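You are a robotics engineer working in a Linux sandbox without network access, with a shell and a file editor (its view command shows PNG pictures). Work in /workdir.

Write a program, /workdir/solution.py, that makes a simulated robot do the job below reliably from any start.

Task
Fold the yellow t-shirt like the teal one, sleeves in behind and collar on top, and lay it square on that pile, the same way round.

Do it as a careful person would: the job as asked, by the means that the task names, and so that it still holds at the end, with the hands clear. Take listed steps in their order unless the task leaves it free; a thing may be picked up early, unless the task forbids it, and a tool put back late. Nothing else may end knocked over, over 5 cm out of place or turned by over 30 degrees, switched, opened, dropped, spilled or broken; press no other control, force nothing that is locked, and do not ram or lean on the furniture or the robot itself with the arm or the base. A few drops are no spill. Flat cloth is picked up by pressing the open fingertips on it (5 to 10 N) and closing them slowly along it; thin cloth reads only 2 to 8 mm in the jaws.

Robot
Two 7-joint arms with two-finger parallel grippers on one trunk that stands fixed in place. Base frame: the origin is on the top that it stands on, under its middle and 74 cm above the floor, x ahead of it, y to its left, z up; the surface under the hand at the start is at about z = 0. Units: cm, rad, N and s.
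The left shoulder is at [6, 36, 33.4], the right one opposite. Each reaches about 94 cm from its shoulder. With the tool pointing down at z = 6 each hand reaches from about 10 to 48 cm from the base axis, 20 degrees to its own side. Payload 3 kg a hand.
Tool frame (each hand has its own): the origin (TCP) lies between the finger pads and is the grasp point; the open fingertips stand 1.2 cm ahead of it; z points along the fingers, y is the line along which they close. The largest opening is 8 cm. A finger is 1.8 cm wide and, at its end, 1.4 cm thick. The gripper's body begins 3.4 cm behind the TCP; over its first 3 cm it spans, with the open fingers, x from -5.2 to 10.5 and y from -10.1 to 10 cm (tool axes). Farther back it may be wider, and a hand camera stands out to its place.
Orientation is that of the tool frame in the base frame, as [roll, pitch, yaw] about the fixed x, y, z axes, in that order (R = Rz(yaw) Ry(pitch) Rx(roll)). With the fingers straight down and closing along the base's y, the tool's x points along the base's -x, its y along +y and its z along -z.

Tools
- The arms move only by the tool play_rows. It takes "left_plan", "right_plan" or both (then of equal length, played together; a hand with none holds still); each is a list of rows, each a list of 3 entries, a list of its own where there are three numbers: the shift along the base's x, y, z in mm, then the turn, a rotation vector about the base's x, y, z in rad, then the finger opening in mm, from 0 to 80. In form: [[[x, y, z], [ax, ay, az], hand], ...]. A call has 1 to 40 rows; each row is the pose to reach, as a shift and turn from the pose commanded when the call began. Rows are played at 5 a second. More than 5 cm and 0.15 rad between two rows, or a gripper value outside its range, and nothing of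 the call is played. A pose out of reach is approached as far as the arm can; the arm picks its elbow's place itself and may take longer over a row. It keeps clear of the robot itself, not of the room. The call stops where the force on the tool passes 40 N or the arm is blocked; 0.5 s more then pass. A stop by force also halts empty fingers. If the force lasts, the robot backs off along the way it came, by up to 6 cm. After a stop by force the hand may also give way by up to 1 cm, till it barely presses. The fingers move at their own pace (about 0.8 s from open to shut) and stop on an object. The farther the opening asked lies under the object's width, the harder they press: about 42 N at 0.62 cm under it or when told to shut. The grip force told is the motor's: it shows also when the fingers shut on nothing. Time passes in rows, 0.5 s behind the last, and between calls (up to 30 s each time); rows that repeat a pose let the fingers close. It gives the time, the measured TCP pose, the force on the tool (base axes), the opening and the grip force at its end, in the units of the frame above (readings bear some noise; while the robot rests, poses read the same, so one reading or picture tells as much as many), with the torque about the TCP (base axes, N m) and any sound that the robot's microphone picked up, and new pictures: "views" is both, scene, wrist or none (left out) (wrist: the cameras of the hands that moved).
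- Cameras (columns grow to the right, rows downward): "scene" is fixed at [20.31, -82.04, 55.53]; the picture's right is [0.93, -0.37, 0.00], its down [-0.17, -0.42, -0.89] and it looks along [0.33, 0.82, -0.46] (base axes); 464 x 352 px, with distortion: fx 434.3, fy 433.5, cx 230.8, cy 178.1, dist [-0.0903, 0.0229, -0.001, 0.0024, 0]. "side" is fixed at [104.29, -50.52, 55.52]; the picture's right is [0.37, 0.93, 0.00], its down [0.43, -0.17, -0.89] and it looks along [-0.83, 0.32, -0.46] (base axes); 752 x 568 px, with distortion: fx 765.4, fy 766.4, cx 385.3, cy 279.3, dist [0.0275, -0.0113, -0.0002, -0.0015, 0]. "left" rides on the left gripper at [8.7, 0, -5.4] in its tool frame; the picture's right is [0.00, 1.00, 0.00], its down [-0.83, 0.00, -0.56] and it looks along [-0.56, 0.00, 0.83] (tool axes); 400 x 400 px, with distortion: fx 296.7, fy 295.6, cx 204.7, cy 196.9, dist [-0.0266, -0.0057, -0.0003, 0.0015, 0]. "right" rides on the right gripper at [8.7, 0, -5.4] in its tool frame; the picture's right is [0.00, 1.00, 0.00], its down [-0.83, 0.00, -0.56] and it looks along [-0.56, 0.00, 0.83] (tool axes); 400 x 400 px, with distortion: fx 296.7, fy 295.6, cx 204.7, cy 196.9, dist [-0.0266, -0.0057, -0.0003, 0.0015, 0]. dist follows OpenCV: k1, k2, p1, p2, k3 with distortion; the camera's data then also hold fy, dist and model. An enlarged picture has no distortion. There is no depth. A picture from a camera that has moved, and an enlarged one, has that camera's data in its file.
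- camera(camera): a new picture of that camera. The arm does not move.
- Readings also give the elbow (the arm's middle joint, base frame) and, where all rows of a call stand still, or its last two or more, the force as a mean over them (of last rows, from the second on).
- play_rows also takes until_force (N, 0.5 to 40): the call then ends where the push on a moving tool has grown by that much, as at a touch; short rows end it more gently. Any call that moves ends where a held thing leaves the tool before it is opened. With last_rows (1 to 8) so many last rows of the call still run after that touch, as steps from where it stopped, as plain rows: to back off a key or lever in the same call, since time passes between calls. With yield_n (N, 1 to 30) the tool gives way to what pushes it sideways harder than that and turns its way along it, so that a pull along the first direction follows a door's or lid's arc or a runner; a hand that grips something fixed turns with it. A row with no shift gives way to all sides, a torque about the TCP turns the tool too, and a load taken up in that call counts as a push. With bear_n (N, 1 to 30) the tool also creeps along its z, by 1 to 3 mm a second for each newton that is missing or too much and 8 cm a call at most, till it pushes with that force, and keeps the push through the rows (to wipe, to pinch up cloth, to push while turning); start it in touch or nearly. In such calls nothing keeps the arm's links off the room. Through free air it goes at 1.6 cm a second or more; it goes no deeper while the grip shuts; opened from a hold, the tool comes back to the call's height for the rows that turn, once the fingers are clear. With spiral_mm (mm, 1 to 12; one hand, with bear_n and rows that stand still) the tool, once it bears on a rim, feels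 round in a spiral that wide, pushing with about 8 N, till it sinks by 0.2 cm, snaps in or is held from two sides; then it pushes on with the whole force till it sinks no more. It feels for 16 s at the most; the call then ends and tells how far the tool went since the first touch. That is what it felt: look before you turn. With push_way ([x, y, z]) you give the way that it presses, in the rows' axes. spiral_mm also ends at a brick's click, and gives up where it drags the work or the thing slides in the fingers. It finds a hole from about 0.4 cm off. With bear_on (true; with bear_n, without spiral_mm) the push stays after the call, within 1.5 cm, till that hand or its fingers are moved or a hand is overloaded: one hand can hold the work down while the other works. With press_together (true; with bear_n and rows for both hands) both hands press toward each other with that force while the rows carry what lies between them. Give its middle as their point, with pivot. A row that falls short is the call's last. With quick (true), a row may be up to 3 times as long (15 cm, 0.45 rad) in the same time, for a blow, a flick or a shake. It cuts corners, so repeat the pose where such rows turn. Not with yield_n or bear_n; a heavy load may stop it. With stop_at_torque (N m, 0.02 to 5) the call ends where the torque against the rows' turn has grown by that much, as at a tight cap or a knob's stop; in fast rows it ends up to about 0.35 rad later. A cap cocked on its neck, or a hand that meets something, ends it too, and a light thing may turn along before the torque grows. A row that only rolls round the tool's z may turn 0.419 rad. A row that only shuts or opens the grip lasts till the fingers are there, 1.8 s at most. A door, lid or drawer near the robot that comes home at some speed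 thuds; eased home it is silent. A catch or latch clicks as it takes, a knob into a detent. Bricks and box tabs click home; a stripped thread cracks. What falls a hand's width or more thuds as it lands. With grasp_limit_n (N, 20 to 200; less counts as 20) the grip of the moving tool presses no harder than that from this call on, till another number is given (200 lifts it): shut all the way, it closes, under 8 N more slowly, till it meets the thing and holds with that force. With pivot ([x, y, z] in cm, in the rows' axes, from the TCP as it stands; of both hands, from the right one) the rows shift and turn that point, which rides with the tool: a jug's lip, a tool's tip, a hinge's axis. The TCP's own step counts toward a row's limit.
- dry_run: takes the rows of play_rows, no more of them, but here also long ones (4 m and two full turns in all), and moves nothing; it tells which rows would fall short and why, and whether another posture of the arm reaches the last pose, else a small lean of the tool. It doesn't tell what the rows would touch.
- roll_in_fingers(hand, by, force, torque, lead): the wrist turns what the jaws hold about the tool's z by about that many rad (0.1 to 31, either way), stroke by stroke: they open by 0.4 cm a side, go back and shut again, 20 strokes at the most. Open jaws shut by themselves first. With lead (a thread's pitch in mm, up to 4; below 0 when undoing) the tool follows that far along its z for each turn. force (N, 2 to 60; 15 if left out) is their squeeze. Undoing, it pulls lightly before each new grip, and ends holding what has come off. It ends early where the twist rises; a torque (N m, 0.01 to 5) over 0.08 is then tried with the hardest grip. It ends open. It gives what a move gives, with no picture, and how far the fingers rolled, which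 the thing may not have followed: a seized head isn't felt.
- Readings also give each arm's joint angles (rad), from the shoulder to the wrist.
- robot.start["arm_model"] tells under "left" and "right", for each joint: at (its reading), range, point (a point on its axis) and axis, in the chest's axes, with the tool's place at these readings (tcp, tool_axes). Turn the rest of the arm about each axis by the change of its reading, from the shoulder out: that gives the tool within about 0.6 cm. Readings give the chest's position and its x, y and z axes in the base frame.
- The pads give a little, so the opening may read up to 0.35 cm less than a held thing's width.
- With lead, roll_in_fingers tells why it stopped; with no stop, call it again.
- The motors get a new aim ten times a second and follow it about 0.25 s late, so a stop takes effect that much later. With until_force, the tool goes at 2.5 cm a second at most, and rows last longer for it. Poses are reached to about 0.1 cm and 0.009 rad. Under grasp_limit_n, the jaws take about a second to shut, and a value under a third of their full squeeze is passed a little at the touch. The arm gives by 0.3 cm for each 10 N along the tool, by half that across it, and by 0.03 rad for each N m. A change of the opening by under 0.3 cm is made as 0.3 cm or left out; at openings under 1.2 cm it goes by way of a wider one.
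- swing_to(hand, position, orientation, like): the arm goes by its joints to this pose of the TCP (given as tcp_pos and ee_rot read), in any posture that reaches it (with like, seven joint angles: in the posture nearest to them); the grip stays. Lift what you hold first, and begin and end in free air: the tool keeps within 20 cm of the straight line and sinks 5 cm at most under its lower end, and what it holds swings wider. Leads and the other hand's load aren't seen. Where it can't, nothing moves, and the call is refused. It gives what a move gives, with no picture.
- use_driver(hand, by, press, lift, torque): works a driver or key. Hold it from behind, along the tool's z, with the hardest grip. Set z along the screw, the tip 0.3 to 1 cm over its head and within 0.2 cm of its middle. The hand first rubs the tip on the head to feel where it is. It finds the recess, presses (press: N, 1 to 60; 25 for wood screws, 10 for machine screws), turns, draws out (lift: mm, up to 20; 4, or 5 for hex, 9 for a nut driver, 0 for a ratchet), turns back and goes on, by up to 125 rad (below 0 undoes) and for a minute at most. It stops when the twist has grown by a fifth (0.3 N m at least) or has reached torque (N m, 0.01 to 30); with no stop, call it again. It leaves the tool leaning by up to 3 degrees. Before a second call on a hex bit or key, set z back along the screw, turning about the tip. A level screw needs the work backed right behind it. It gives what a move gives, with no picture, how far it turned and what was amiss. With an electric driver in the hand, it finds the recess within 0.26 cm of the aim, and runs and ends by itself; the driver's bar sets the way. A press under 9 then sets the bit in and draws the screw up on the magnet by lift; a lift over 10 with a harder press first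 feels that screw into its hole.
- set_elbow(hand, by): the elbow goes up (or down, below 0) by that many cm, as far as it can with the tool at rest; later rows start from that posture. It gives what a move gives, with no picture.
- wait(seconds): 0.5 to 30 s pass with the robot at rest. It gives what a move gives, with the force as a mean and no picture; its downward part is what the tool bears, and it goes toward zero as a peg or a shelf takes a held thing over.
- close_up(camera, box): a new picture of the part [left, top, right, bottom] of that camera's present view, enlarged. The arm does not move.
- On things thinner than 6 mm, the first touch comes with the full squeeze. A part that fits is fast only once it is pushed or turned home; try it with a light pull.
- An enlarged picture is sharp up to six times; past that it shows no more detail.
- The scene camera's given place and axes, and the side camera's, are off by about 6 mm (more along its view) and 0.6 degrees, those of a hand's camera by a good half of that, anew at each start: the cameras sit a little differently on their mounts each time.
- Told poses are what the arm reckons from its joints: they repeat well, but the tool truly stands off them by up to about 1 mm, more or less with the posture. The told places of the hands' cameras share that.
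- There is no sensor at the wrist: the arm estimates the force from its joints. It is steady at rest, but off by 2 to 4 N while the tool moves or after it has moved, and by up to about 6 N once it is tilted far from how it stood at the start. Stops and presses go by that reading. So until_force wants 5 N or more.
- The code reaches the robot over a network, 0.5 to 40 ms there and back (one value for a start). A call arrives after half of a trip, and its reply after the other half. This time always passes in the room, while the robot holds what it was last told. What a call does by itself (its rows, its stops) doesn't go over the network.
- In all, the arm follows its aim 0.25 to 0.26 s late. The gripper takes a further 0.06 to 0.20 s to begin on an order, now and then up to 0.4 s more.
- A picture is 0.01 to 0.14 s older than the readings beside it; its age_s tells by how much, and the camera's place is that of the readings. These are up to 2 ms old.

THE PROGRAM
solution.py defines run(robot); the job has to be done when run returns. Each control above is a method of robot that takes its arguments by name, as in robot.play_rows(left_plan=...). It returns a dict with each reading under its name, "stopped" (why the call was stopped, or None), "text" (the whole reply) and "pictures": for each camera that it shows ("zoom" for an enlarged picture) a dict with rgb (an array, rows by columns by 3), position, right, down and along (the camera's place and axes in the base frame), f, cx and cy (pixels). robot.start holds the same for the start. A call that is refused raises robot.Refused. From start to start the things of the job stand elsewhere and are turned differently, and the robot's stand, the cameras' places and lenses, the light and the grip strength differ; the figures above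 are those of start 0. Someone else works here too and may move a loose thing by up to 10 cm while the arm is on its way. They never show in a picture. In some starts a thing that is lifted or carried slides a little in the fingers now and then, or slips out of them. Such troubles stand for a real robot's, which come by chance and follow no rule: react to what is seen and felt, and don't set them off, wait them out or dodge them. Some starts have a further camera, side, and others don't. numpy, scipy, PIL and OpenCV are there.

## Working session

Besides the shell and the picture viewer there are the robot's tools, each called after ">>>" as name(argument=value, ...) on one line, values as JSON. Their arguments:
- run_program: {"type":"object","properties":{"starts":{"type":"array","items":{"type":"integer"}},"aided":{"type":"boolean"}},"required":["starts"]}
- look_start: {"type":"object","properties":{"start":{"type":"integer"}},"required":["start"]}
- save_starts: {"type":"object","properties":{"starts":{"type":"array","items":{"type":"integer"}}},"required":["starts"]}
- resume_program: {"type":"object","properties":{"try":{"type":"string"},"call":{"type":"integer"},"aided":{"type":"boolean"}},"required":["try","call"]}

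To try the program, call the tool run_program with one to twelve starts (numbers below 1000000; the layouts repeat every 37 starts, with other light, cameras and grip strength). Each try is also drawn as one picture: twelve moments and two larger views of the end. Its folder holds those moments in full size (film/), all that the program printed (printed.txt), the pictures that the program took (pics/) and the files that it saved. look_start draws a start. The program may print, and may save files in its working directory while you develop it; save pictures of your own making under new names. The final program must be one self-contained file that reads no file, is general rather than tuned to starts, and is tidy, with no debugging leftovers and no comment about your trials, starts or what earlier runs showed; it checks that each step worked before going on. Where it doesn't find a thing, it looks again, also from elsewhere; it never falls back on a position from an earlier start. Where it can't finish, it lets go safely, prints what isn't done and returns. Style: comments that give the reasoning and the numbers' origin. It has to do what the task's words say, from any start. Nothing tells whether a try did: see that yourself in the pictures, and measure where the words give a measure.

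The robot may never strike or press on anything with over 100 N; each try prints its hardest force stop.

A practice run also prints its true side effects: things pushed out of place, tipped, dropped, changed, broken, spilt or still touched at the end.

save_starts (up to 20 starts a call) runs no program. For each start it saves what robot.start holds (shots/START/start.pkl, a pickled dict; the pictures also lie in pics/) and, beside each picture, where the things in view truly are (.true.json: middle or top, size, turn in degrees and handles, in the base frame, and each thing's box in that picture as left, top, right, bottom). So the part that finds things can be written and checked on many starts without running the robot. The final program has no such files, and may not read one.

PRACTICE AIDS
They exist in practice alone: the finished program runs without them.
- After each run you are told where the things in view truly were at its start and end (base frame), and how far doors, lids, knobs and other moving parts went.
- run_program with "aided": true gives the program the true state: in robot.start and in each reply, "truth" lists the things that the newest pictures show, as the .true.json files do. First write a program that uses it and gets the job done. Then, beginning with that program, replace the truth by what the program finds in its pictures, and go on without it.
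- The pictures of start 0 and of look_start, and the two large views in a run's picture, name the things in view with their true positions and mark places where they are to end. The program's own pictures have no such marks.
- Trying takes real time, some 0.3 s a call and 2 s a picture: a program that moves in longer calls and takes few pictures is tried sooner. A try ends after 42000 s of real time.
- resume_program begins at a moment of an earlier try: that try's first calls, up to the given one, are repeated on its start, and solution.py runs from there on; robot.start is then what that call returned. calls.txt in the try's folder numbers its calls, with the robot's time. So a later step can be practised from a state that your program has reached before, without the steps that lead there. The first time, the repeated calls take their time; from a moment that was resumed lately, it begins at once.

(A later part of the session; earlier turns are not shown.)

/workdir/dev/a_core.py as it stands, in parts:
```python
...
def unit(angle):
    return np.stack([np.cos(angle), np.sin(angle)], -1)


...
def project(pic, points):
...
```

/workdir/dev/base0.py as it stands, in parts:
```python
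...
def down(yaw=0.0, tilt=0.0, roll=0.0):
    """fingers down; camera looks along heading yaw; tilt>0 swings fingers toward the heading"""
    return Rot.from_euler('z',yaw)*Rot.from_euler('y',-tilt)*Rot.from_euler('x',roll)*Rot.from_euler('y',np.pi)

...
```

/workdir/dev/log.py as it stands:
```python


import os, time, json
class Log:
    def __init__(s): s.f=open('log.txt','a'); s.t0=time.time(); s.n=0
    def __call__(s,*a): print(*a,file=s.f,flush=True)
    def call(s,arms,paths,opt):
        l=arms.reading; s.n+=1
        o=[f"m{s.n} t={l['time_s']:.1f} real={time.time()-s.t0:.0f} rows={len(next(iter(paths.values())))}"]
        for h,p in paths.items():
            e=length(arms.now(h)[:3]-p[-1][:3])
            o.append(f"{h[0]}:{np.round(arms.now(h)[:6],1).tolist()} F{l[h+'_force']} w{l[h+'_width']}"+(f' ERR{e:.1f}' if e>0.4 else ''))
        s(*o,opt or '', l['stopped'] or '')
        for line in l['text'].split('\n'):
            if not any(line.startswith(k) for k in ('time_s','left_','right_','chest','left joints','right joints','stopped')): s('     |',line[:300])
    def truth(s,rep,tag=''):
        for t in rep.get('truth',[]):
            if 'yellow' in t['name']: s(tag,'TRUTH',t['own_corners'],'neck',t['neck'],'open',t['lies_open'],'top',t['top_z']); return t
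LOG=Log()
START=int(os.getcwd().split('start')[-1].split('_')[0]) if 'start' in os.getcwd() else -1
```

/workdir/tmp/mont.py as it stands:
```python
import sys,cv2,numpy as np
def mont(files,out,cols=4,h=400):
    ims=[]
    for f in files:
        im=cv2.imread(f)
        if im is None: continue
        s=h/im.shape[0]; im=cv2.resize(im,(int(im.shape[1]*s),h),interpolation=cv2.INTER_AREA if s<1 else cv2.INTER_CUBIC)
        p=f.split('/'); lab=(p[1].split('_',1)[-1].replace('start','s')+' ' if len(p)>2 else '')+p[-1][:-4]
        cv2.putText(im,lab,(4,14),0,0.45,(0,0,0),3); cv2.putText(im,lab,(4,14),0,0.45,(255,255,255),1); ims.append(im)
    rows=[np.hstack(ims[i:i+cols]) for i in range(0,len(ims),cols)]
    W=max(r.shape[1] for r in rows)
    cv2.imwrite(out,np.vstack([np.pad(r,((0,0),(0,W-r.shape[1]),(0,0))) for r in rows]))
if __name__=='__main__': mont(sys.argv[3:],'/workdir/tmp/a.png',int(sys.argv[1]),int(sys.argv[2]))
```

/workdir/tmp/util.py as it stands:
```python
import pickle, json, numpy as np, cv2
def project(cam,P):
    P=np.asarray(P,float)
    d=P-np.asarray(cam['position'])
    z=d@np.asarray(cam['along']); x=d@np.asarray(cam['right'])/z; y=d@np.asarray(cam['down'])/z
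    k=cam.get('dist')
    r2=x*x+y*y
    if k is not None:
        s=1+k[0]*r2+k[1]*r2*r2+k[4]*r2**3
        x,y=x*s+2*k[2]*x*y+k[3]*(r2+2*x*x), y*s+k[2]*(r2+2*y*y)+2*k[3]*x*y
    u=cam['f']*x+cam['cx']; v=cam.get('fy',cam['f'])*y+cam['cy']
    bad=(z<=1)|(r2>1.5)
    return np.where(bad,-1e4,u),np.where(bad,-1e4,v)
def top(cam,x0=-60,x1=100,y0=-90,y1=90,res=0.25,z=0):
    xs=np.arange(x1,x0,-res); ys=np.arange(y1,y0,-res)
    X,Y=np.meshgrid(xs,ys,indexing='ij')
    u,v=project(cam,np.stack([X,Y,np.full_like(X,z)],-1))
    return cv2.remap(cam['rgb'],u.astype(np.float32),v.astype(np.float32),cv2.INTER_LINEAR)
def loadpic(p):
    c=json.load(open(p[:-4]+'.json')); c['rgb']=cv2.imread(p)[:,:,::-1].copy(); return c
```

```bash
cd /workdir; for s in 0 3 4 7 9 11 12 14 15 17 18 19; do echo $s $(date -r runs/008_start$s/solution.py +%X) $(date -r runs/008_start$s/log.txt +%X) $(grep -o "t=[0-9.]* real=[0-9]*" runs/008_start$s/log.txt | tail -1) $(grep -c ERR runs/008_start$s/log.txt); done; cat runs/008_start0/log.txt | cut -c1-260
```

```text
0 10:20:19 10:40:26 t=49.2 real=1205 0
3 10:20:25 10:43:42 t=53.9 real=1395 1
4 10:20:23 10:36:34 t=39.8 real=969 3
7 10:19:29 10:41:15 t=47.4 real=1303 2
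9 10:19:27 10:40:13 t=47.6 real=1245 1
11 10:20:20 10:43:04 t=55.4 real=1362 1
12 10:19:29 10:37:48 t=40.6 real=1097 5
14 10:20:27 10:42:11 t=53.2 real=1303 2
15 10:19:28 10:38:43 t=47.9 real=1152 2
17 10:19:24 10:41:11 t=47.9 real=1306 1
18 10:20:24 10:40:14 t=47.4 real=1188 2
19 10:19:31 10:42:02 t=51.2 real=1349 2
 TRUTH [[40.4, -26.3, 0.2], [47.5, -32.2, 0.2], [51.5, -32.9, 0.1], [38.7, -19.8, 0.1]] neck [56.3, -21.0, 0.2] open 0.21 top 7.3
m1 t=2.9 real=10 rows=10 l:[38.0, 24.0, 63.1, 0.0, -0.5, -0.0] F[0.0, -0.4, 0.2] w8.01 r:[38.0, -24.0, 63.1, 0.0, -0.5, -0.0] F[1.5, -2.6, 1.2] w8.01 {'views': 'wrist'} 
cmax 40.0
m2 t=8.5 real=25 rows=17 l:[30.2, 11.2, 52.6, -1.0, 0.3, -0.5] F[1.2, 0.9, 0.4] w8.01 r:[51.0, -32.0, 12.0, 2.1, -0.0, -0.0] F[0.3, -0.5, 0.7] w3.54  
m3 t=10.0 real=94 rows=5 r:[51.1, -32.1, 1.7, 2.1, 0.0, 0.0] F[0.0, -0.5, 2.4] w3.54  
m4 t=16.8 real=361 rows=7 r:[51.1, -32.0, 1.5, 2.1, 0.0, -0.0] F[0.2, -2.7, 7.2] w0.6 {'bear_n': 7} 
m5 t=21.0 real=503 rows=18 r:[43.9, -12.1, 67.8, 0.3, 0.0, 0.0] F[0.5, -0.9, 1.1] w0.3  
 TRUTH [[45.1, -11.7, 19.3], [38.8, -8.2, 36.5], [43.3, -12.2, 66.0], [47.0, -14.1, 21.3]] neck [39.5, -9.7, 44.3] open 0.1 top 68.1
m6 t=22.7 real=545 rows=6 r:[44.0, -12.0, 68.0, 1.1, 0.0, 0.0] F[1.0, -2.9, -1.3] w0.3  
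 TRUTH [[46.1, -12.1, 19.6], [38.6, -13.9, 36.6], [43.8, -12.4, 66.2], [49.1, -12.7, 21.7]] neck [39.9, -14.1, 44.5] open 0.1 top 68.4
m7 t=24.5 real=591 rows=6 r:[44.0, -11.9, 68.0, 1.9, 0.0, -0.0] F[0.0, -1.4, 0.0] w0.3  
 TRUTH [[45.1, -10.0, 19.6], [41.4, -16.9, 36.5], [44.0, -12.3, 66.2], [47.6, -8.2, 21.6]] neck [42.4, -16.1, 44.4] open 0.1 top 68.3
m8 t=27.4 real=681 rows=12 r:[44.0, -12.0, 68.0, 3.3, 0.0, -0.0] F[1.7, 0.3, 0.0] w0.3  
 TRUTH [[42.7, -10.4, 19.5], [48.2, -15.7, 36.4], [44.5, -12.0, 66.3], [41.7, -7.5, 21.6]] neck [47.8, -14.7, 44.4] open 0.1 top 68.4
m9 t=30.4 real=768 rows=7 l:[38.0, -1.2, 26.0, -1.0, 0.5, -0.8] F[-0.4, 0.4, 0.1] w6.0 {'views': 'wrist'} 
m10 t=33.7 real=873 rows=7 l:[42.1, -8.1, 23.2, -1.0, 0.5, -0.8] F[1.0, 1.7, 1.0] w0.24 {'views': 'wrist'} 
 TRUTH [[43.8, -11.3, 19.5], [48.1, -16.3, 36.5], [44.5, -12.0, 66.3], [42.7, -9.2, 21.8]] neck [47.9, -15.2, 44.5] open 0.09 top 68.4
m11 t=37.1 real=975 rows=8 l:[38.9, 6.4, 46.0, -0.8, 0.0, -0.0] F[0.2, -0.4, 0.9] w0.24 r:[67.2, -22.0, 46.0, 2.4, 0.1, -0.0] F[2.8, -1.1, -0.1] w0.3 {'views': 'both'} 
 TRUTH [[42.5, 3.7, 13.2], [64.9, -18.0, 14.2], [67.7, -22.4, 44.3], [38.7, 6.7, 44.2]] neck [54.6, -6.6, 33.8] open 0.19 top 47.6
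m12 t=42.7 real=1142 rows=25 l:[15.5, -17.0, 2.2, -0.8, -0.0, 0.0] F[0.4, 0.7, 0.8] w0.24 r:[43.8, -45.2, 2.3, 2.4, 0.2, 0.0] F[1.7, -1.3, 2.3] w0.3 {'views': 'both'} 
 TRUTH [[42.1, 2.6, 0.2], [63.8, -22.0, 0.9], [44.4, -45.6, 0.6], [15.3, -16.7, 0.4]] neck [38.2, -23.1, 0.6] open 0.71 top 4.1
m13 t=45.1 real=1191 rows=5 l:[15.5, -17.0, 16.0, -0.8, -0.0, 0.0] F[0.3, 0.6, 0.4] w4.05 r:[43.8, -45.2, 16.0, 2.4, 0.1, 0.0] F[1.6, 0.5, 0.6] w3.99  
m14 t=49.2 real=1205 rows=18 l:[42.5, -5.0, 53.8, -0.5, -0.4, 0.0] F[0.6, 0.8, 1.4] w8.01 r:[42.0, -55.0, 40.0, -0.0, 0.0, -0.0] F[1.7, 0.1, 1.1] w7.98 {'views': 'both'} 
 TRUTH [[42.1, 2.6, 0.2], [63.8, -21.9, 0.9], [47.3, -45.0, 0.1], [15.5, -15.7, 0.2]] neck [38.2, -23.1, 0.6] open 0.71 top 3.8
```

```bash
cd /workdir
F=""; for s in 0 3 4 7 9 11 12 14 15 17 18 19; do F="$F $(ls runs/008_start$s/pics/*_zoom.png | tail -1)"; done; python3 tmp/mont.py 4 390 $F; cp tmp/a.png tmp/b.png;  F=""; for s in 0 3 4 7 9 11 ; do F="$F $(ls runs/008_start$s/pics/*_zoom.png | head -3)"; done; python3 tmp/mont.py 6 300 $F
```

```text
(no output)
```

View /workdir/tmp/b.png

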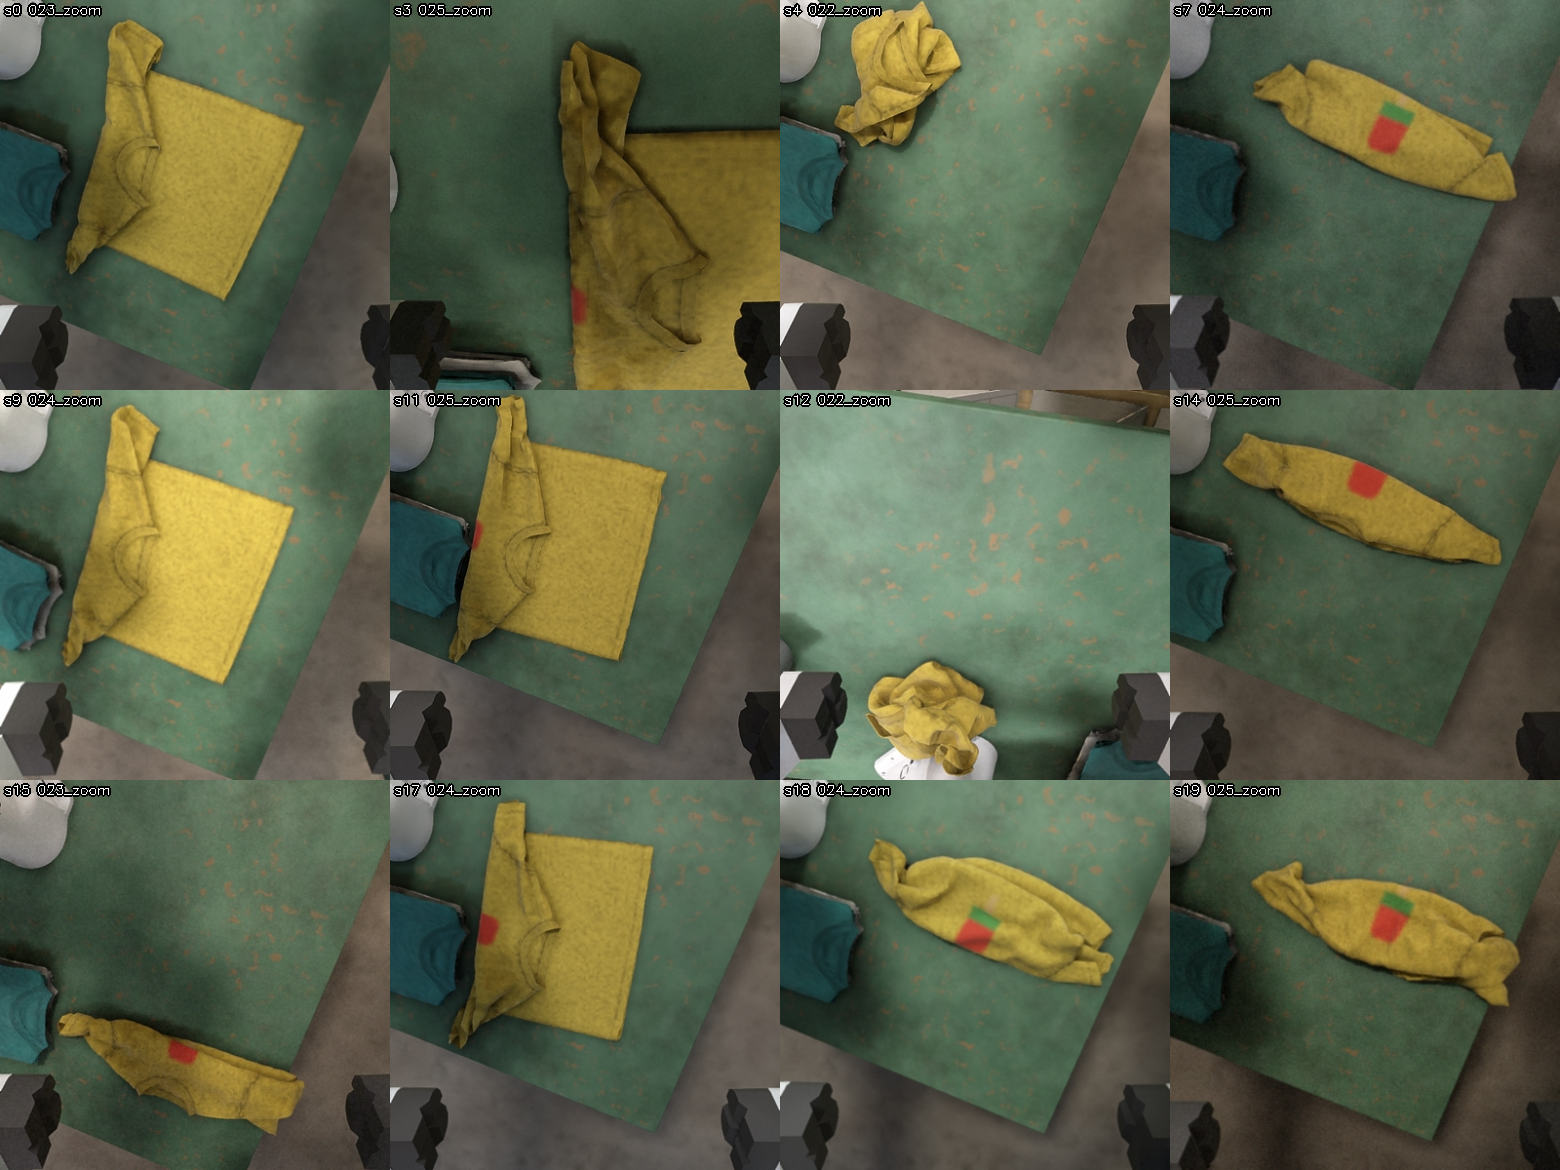

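View /workdir/tmp/a.png

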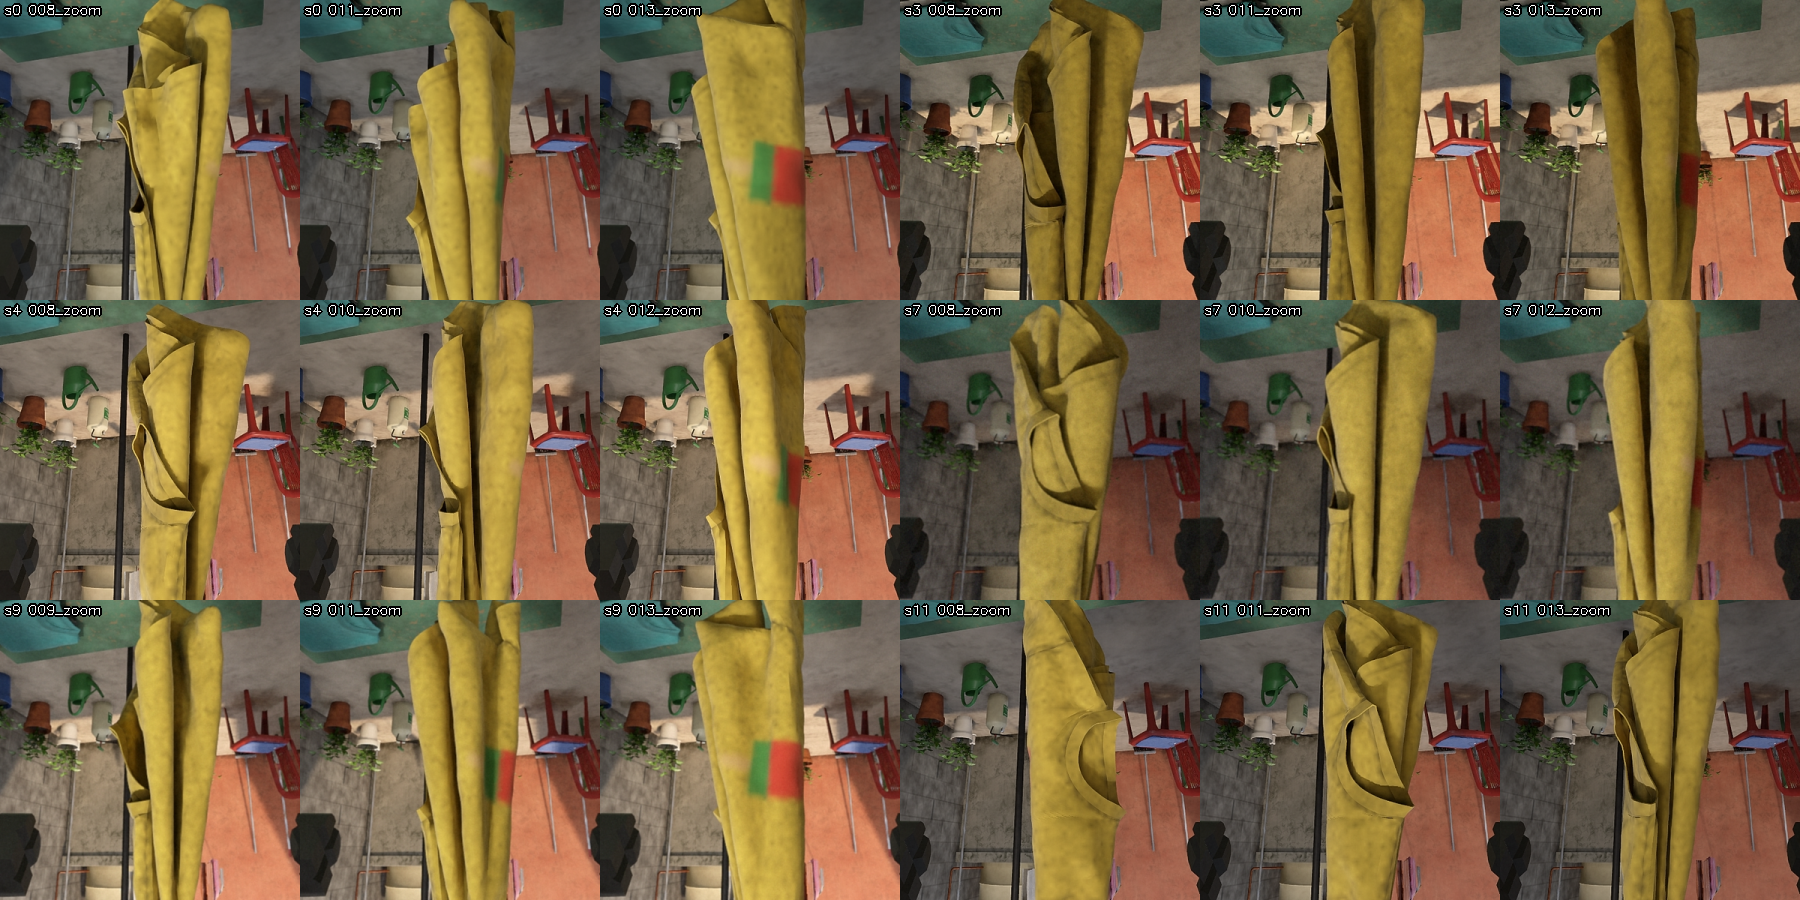

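```bash
cd /workdir; for s in 4 7 15 12; do echo == $s; grep -A1 -E "ERR|stopped" runs/008_start$s/log.txt | grep -v TRUTH | cut -c1-330 | head -5; done; cd tmp; cat > t5.py <<'E'
import sys; sys.path.insert(0,'../dev')
from a_core import *
import util,glob
def rect(pic,c,ang,half=30,res=0.08,z=0.3):
    n=int(2*half/res); g=(np.arange(n)*res-half)
    e=unit(ang); f=unit(ang-np.pi/2)
    P=np.array(c)+(-g)[:,None,None]*e+g[None,:,None]*f
    u,v=project(pic,np.dstack([P,np.full((n,n),z)]))
    im=cv2.remap(pic['rgb'],u,v,cv2.INTER_CUBIC)
    for k in range(-half,half,5):
        p=int((k+half)/res); cv2.line(im,(p,0),(p,n),(255,255,255) if k else (255,0,0),1); cv2.line(im,(0,p),(n,p),(255,255,255) if k else (255,0,0),1)
    return im
if __name__=='__main__':
    o=[]
    for s,c,a in ((0,(40,-22),np.radians(221.5)),(17,(34,-22),np.radians(234.7))):
        o.append(rect(util.loadpic(sorted(glob.glob(f'../runs/008_start{s}/pics/*_zoom.png'))[-1]),c,a))
    cv2.imwrite('a.png',np.hstack(o)[:,:,::-1])
E
python3 t5.py
```

```text
== 4
m10 t=27.2 real=647 rows=7 l:[40.0, -3.0, 25.6, -1.0, 0.5, -0.8] F[-0.6, 1.1, -1.7] w6.0 ERR6.6 {'views': 'wrist'} 
     | left hand out of reach, approached as far as the arm can: row 2 (row 2: joint 6 at its end (1 is at the shoulder); short by 2.3 cm and 0.0 rad)
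--
m12 t=34.5 real=879 rows=19 l:[52.4, 2.8, 24.0, -2.4, -0.0, -0.0] F[-0.7, 1.2, -0.5] w0.0 ERR30.2 r:[22.4, -23.7, 26.8, 0.8, -0.0, -0.0] F[-0.9, 0.3, -1.1] w0.28 ERR34.0 {'views': 'both'} 
     | right hand out of reach, approached as far as the arm can: row 9 (row 9: joint 2, 4 at its end (1 is at the shoulder); short by 3.7 cm and 0.0 rad)
== 7
m14 t=42.3 real=1265 rows=19 l:[52.3, 2.8, 24.0, -2.4, -0.0, 0.0] F[2.0, -2.2, 0.0] w0.36 ERR30.3 r:[22.5, -23.8, 26.7, 0.8, -0.0, 0.0] F[-1.6, -2.0, -0.5] w0.31 ERR33.8 {'views': 'both'} 
     | right hand out of reach, approached as far as the arm can: row 9 (row 9: joint 2, 4 at its end (1 is at the shoulder); short by 3.6 cm and 0.0 rad)
--
m15 t=43.9 real=1288 rows=5 l:[52.3, 2.8, 21.4, -2.4, -0.0, 0.0] F[1.2, -0.4, 1.0] w3.96 ERR5.4 r:[22.5, -23.7, 26.5, 0.8, -0.0, 0.0] F[-1.2, -2.4, 0.7] w4.0 ERR10.5  
     | right hand out of reach, approached as far as the arm can: row 3 (row 3: joint 2, 4 at its end (1 is at the shoulder); short by 3.4 cm and 0.0 rad)
== 15
m10 t=29.8 real=813 rows=7 l:[41.4, -3.2, 25.1, -1.0, 0.5, -0.8] F[0.9, 2.2, -1.5] w6.0 ERR5.5 {'views': 'wrist'} 
     | left hand out of reach, approached as far as the arm can: row 2 (row 2: joint 6 at its end (1 is at the shoulder); short by 1.2 cm and 0.0 rad)
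--
m12 t=38.3 real=1076 rows=25 l:[15.9, -18.2, 5.2, -0.8, 0.0, 0.0] F[0.1, 0.7, 0.6] w0.0 ERR5.3 r:[41.0, -46.6, 5.0, 2.4, 0.2, 0.0] F[-0.8, 0.4, 1.0] w0.34 ERR3.5 {'views': 'both'} 
     | left hand out of reach, approached as far as the arm can: row 23 (row 23: the arm would meet the robot's body; short by 2.3 cm and 0.0 rad)
== 12
m5 t=16.8 real=395 rows=19 r:[43.8, -12.0, 67.6, 0.3, -0.0, 0.0] F[-0.2, 1.4, -0.9] w0.31 ERR0.4  
--
m10 t=28.4 real=703 rows=7 l:[40.5, -3.0, 25.2, -1.0, 0.5, -0.8] F[-0.7, 1.9, -1.2] w5.99 ERR6.7 {'views': 'wrist'} 
     | left hand out of reach, approached as far as the arm can: row 2 (row 2: joint 6 at its end (1 is at the shoulder); short by 2.4 cm and 0.0 rad)
--
```

View /workdir/tmp/a.png

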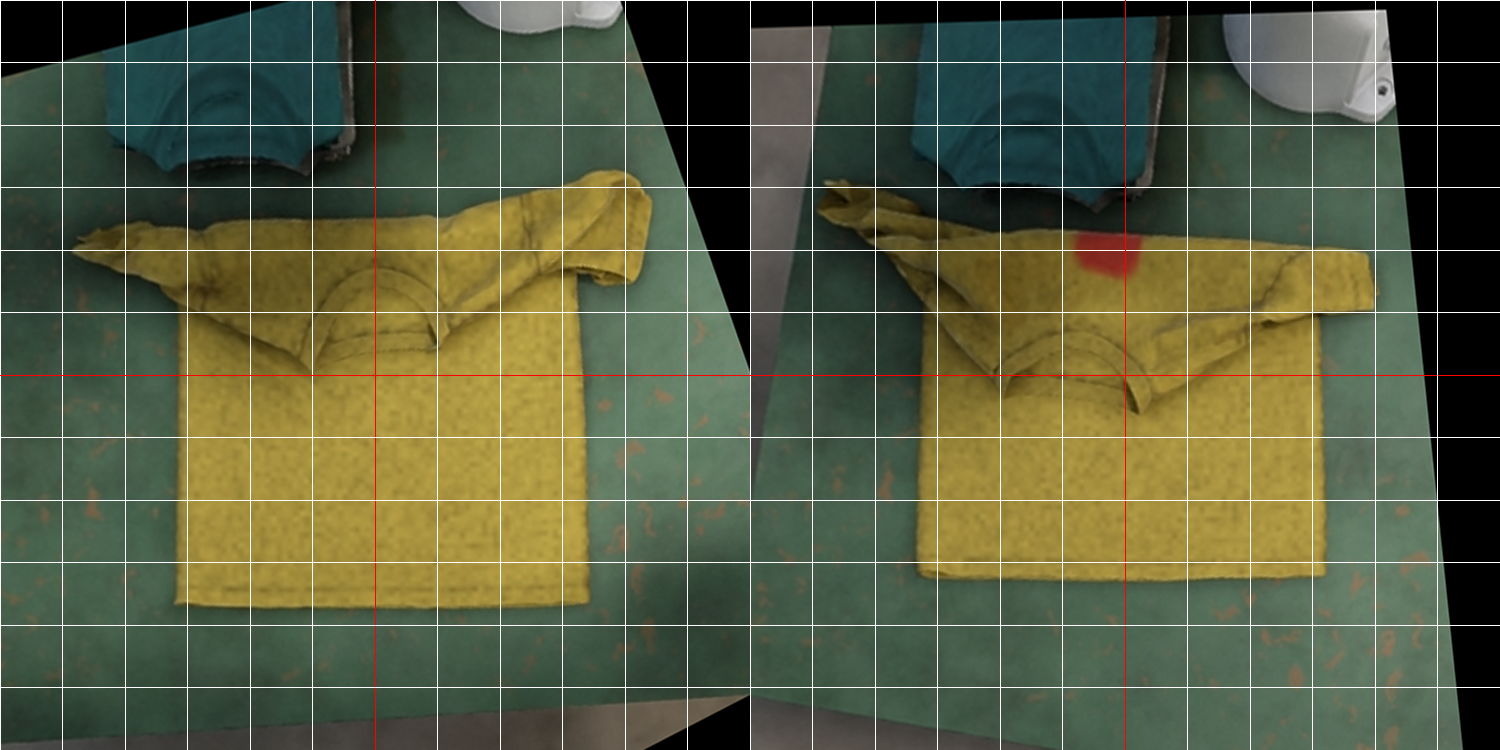

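```bash
cd /workdir
F=""; for s in 3 7 11 14 17 19; do F="$F $(ls runs/008_start$s/pics/*_left.png | sed -n 6p)"; done; python3 tmp/mont.py 3 500 $F; grep -h -B1 TRUTH runs/008_start{3,7}/log.txt | cut -c1-200 | sed -n 9,16p
```

```text
m8 t=29.9 real=816 rows=20 l:[29.6, 17.5, 44.4, -1.4, 0.0, 0.0] F[0.4, -0.3, -0.8] w8.0 r:[53.7, -25.5, 24.0, 2.8, 0.0, 0.0] F[-1.2, -1.1, -0.8] w0.3 {'views': 'wrist'} 
 TRUTH [[29.5, -2.4, 0.2], [42.5, -8.9, 0.6], [54.4, -25.7, 22.0], [34.9, 2.6, 0.1]] neck [43.5, -19.9, 1.9] open 0.29 top 24.3
--
m13 t=44.3 real=1243 rows=8 l:[38.9, 6.4, 46.0, -0.8, -0.0, 0.0] F[-0.8, -0.3, -1.7] w0.47 r:[67.2, -21.9, 46.0, 2.4, 0.1, 0.0] F[-1.4, -0.2, -1.1] w0.3 {'views': 'both'} 
 TRUTH [[40.5, 4.5, 14.8], [54.1, -18.1, 16.0], [68.1, -22.3, 44.1], [37.7, 7.6, 45.1]] neck [51.8, -8.0, 32.0] open 0.22 top 46.7
m14 t=50.4 real=1349 rows=25 l:[15.6, -17.1, 2.2, -0.8, -0.0, -0.0] F[-0.1, -0.7, 0.7] w0.47 r:[43.9, -45.3, 2.4, 2.3, 0.2, -0.0] F[0.1, 1.3, 1.5] w0.3 {'views': 'both'} 
 TRUTH [[37.6, 2.3, 0.2], [61.5, -20.0, 1.0], [44.8, -45.7, 0.5], [14.4, -15.9, 1.3]] neck [38.1, -22.8, 0.6] open 0.68 top 3.7
--
```

View /workdir/tmp/a.png

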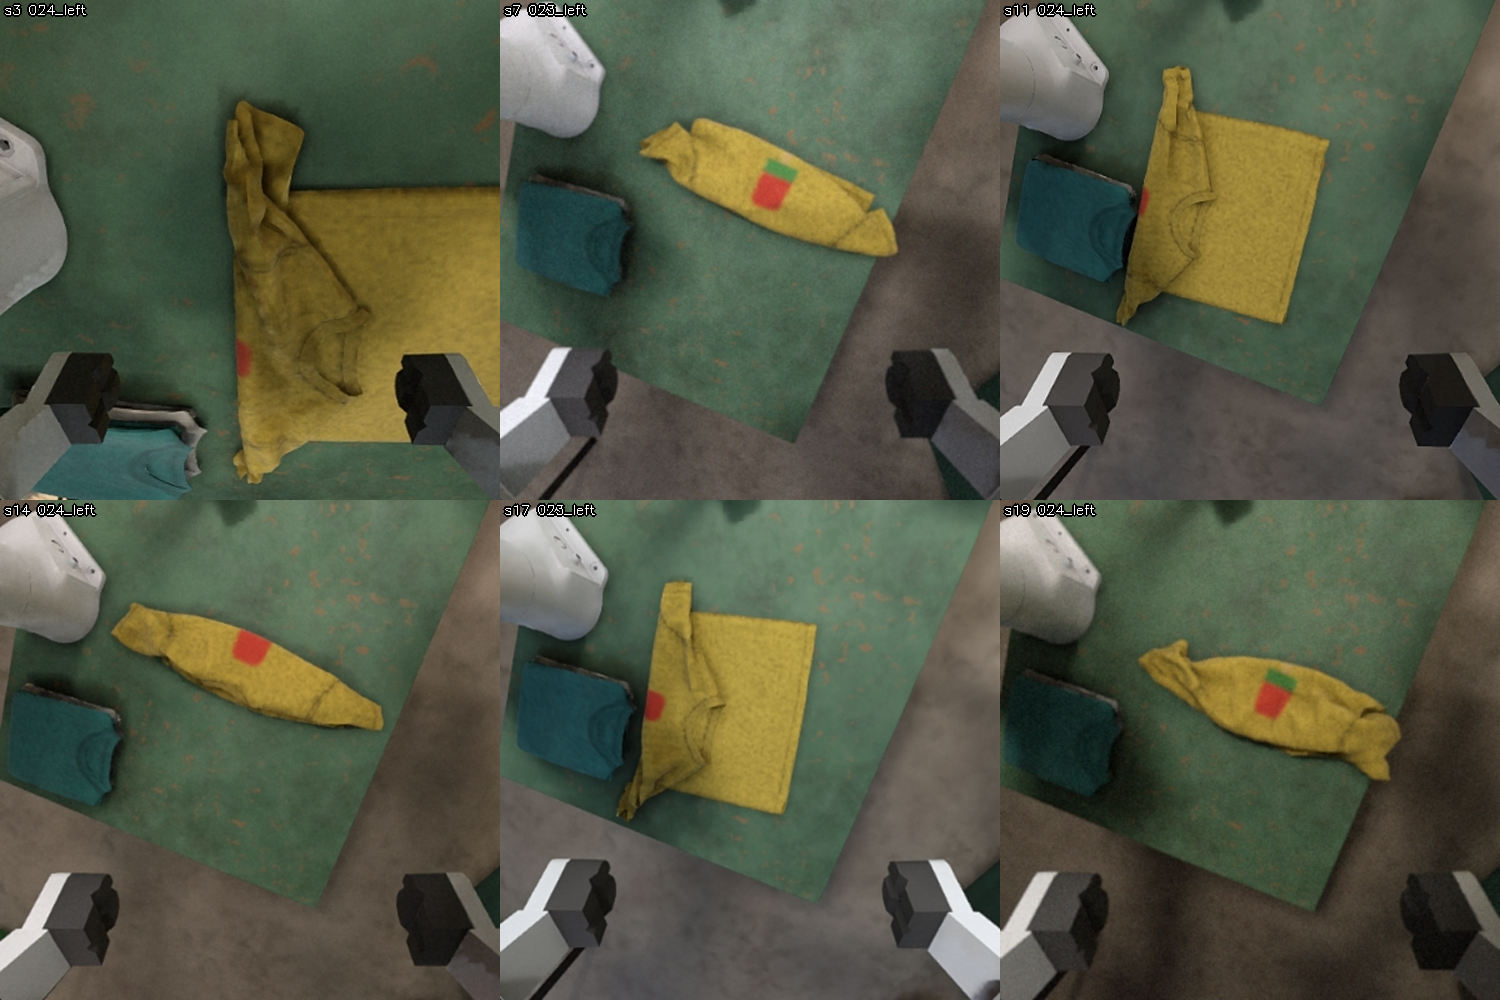

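```bash
cd /workdir; ls runs/008_start3/pics/*.png | xargs -n1 basename | tr '\n' ' '; F=""; for s in 3 7 11 14 17 19; do F="$F $(ls runs/008_start$s/pics/*_left.png | sed -n 3p)"; done; python3 tmp/mont.py 3 440 $F; for s in 3 7 11 14 17 19; do grep -h TRUTH runs/008_start$s/log.txt | sed -n 5p; done
```

```text
000_left.png 000_right.png 000_scene.png 000_side.png 001_left.png 001_right.png 008_zoom.png 011_zoom.png 013_zoom.png 014_left.png 014_right.png 021_left.png 021_right.png 021_scene.png 022_left.png 022_right.png 022_scene.png 024_left.png 024_right.png 024_scene.png 025_zoom.png  TRUTH [[29.5, -2.4, 0.2], [42.5, -8.9, 0.6], [54.4, -25.7, 22.0], [34.9, 2.6, 0.1]] neck [43.5, -19.9, 1.9] open 0.29 top 24.3
 TRUTH [[30.6, -4.8, 0.2], [42.1, -11.1, 0.6], [53.9, -25.4, 22.5], [33.4, 0.7, 0.6]] neck [45.8, -21.3, 1.8] open 0.3 top 24.3
 TRUTH [[31.4, -3.7, 0.2], [40.7, -10.6, 0.6], [53.7, -25.8, 22.2], [32.9, -0.8, 0.1]] neck [43.1, -23.2, 1.6] open 0.25 top 24.3
 TRUTH [[35.1, -0.5, 0.2], [45.1, -6.4, 2.1], [53.0, -25.2, 22.1], [34.6, 1.8, 0.5]] neck [49.3, -18.0, 2.3] open 0.29 top 24.2
 TRUTH [[26.0, -4.1, 0.2], [44.5, -8.9, 0.6], [53.4, -26.5, 22.5], [33.6, 0.0, 0.9]] neck [47.7, -18.9, 0.9] open 0.29 top 24.2
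 TRUTH [[35.0, -3.0, 0.2], [42.3, -8.5, 3.8], [53.3, -24.7, 22.2], [31.6, -0.9, 0.1]] neck [49.8, -17.6, 2.5] open 0.28 top 24.2
```

View /workdir/tmp/a.png

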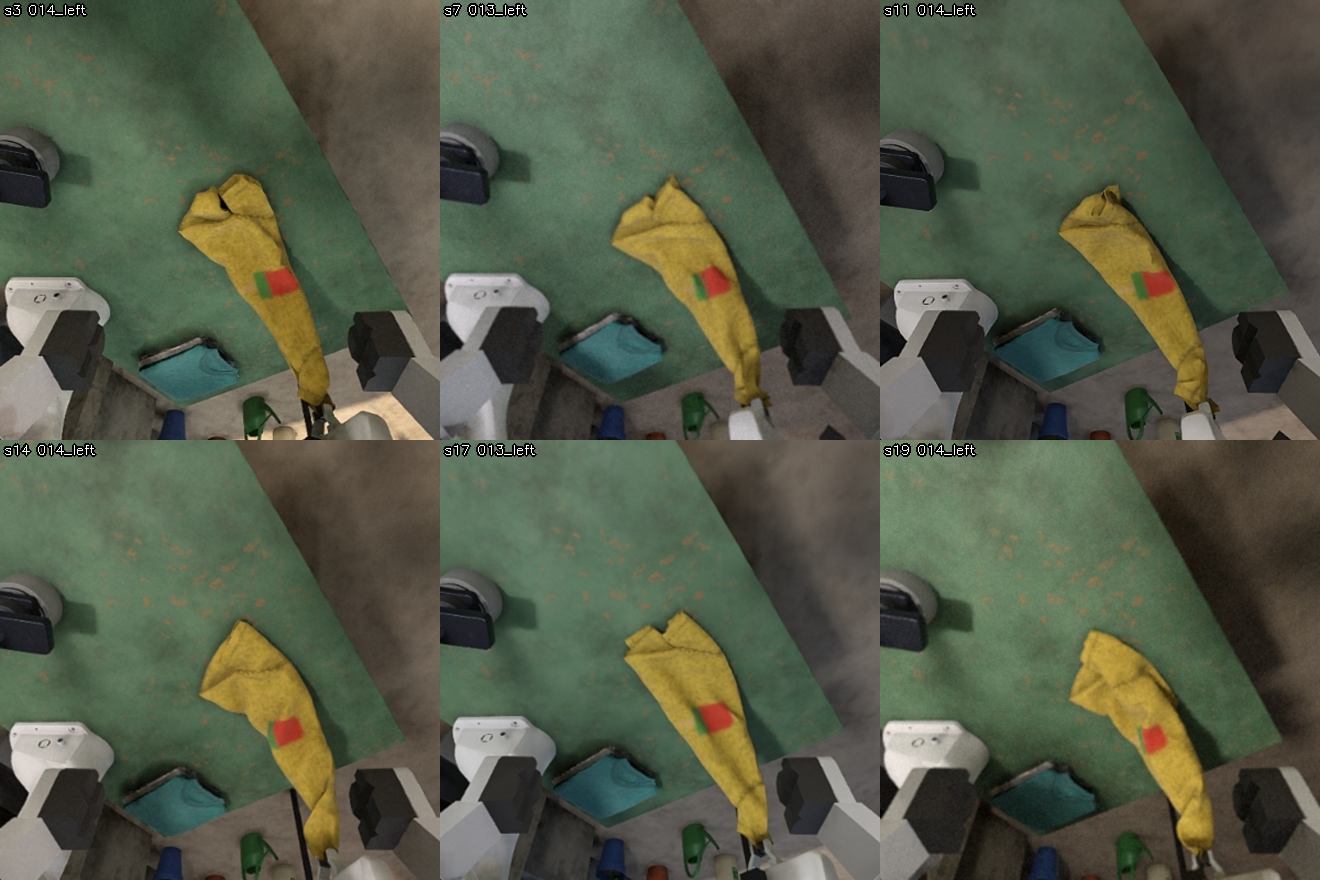

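```bash
cd /workdir && ls dev tmp runs | head -120
```

```text
dev:
a_core.py
b_arms.py
base0.py
log.py
x2.py

runs:
002_start1
004_start0
005_start0
005_start11
005_start19
005_start7
006_start1
006_start10
006_start13
006_start2
006_start21
006_start3
006_start31
006_start4
006_start5
006_start6
006_start8
006_start9
007_start132
007_start21
007_start58
007_start95
008_start0
008_start11
008_start12
008_start14
008_start15
008_start17
008_start18
008_start19
008_start3
008_start4
008_start7
008_start9

tmp:
a.png
b.png
log.txt
m0.png
m10.png
m20.png
m30.png
mont.py
summ.py
t1.py
t2.py
t3.py
t4.py
t5.py
util.py
```

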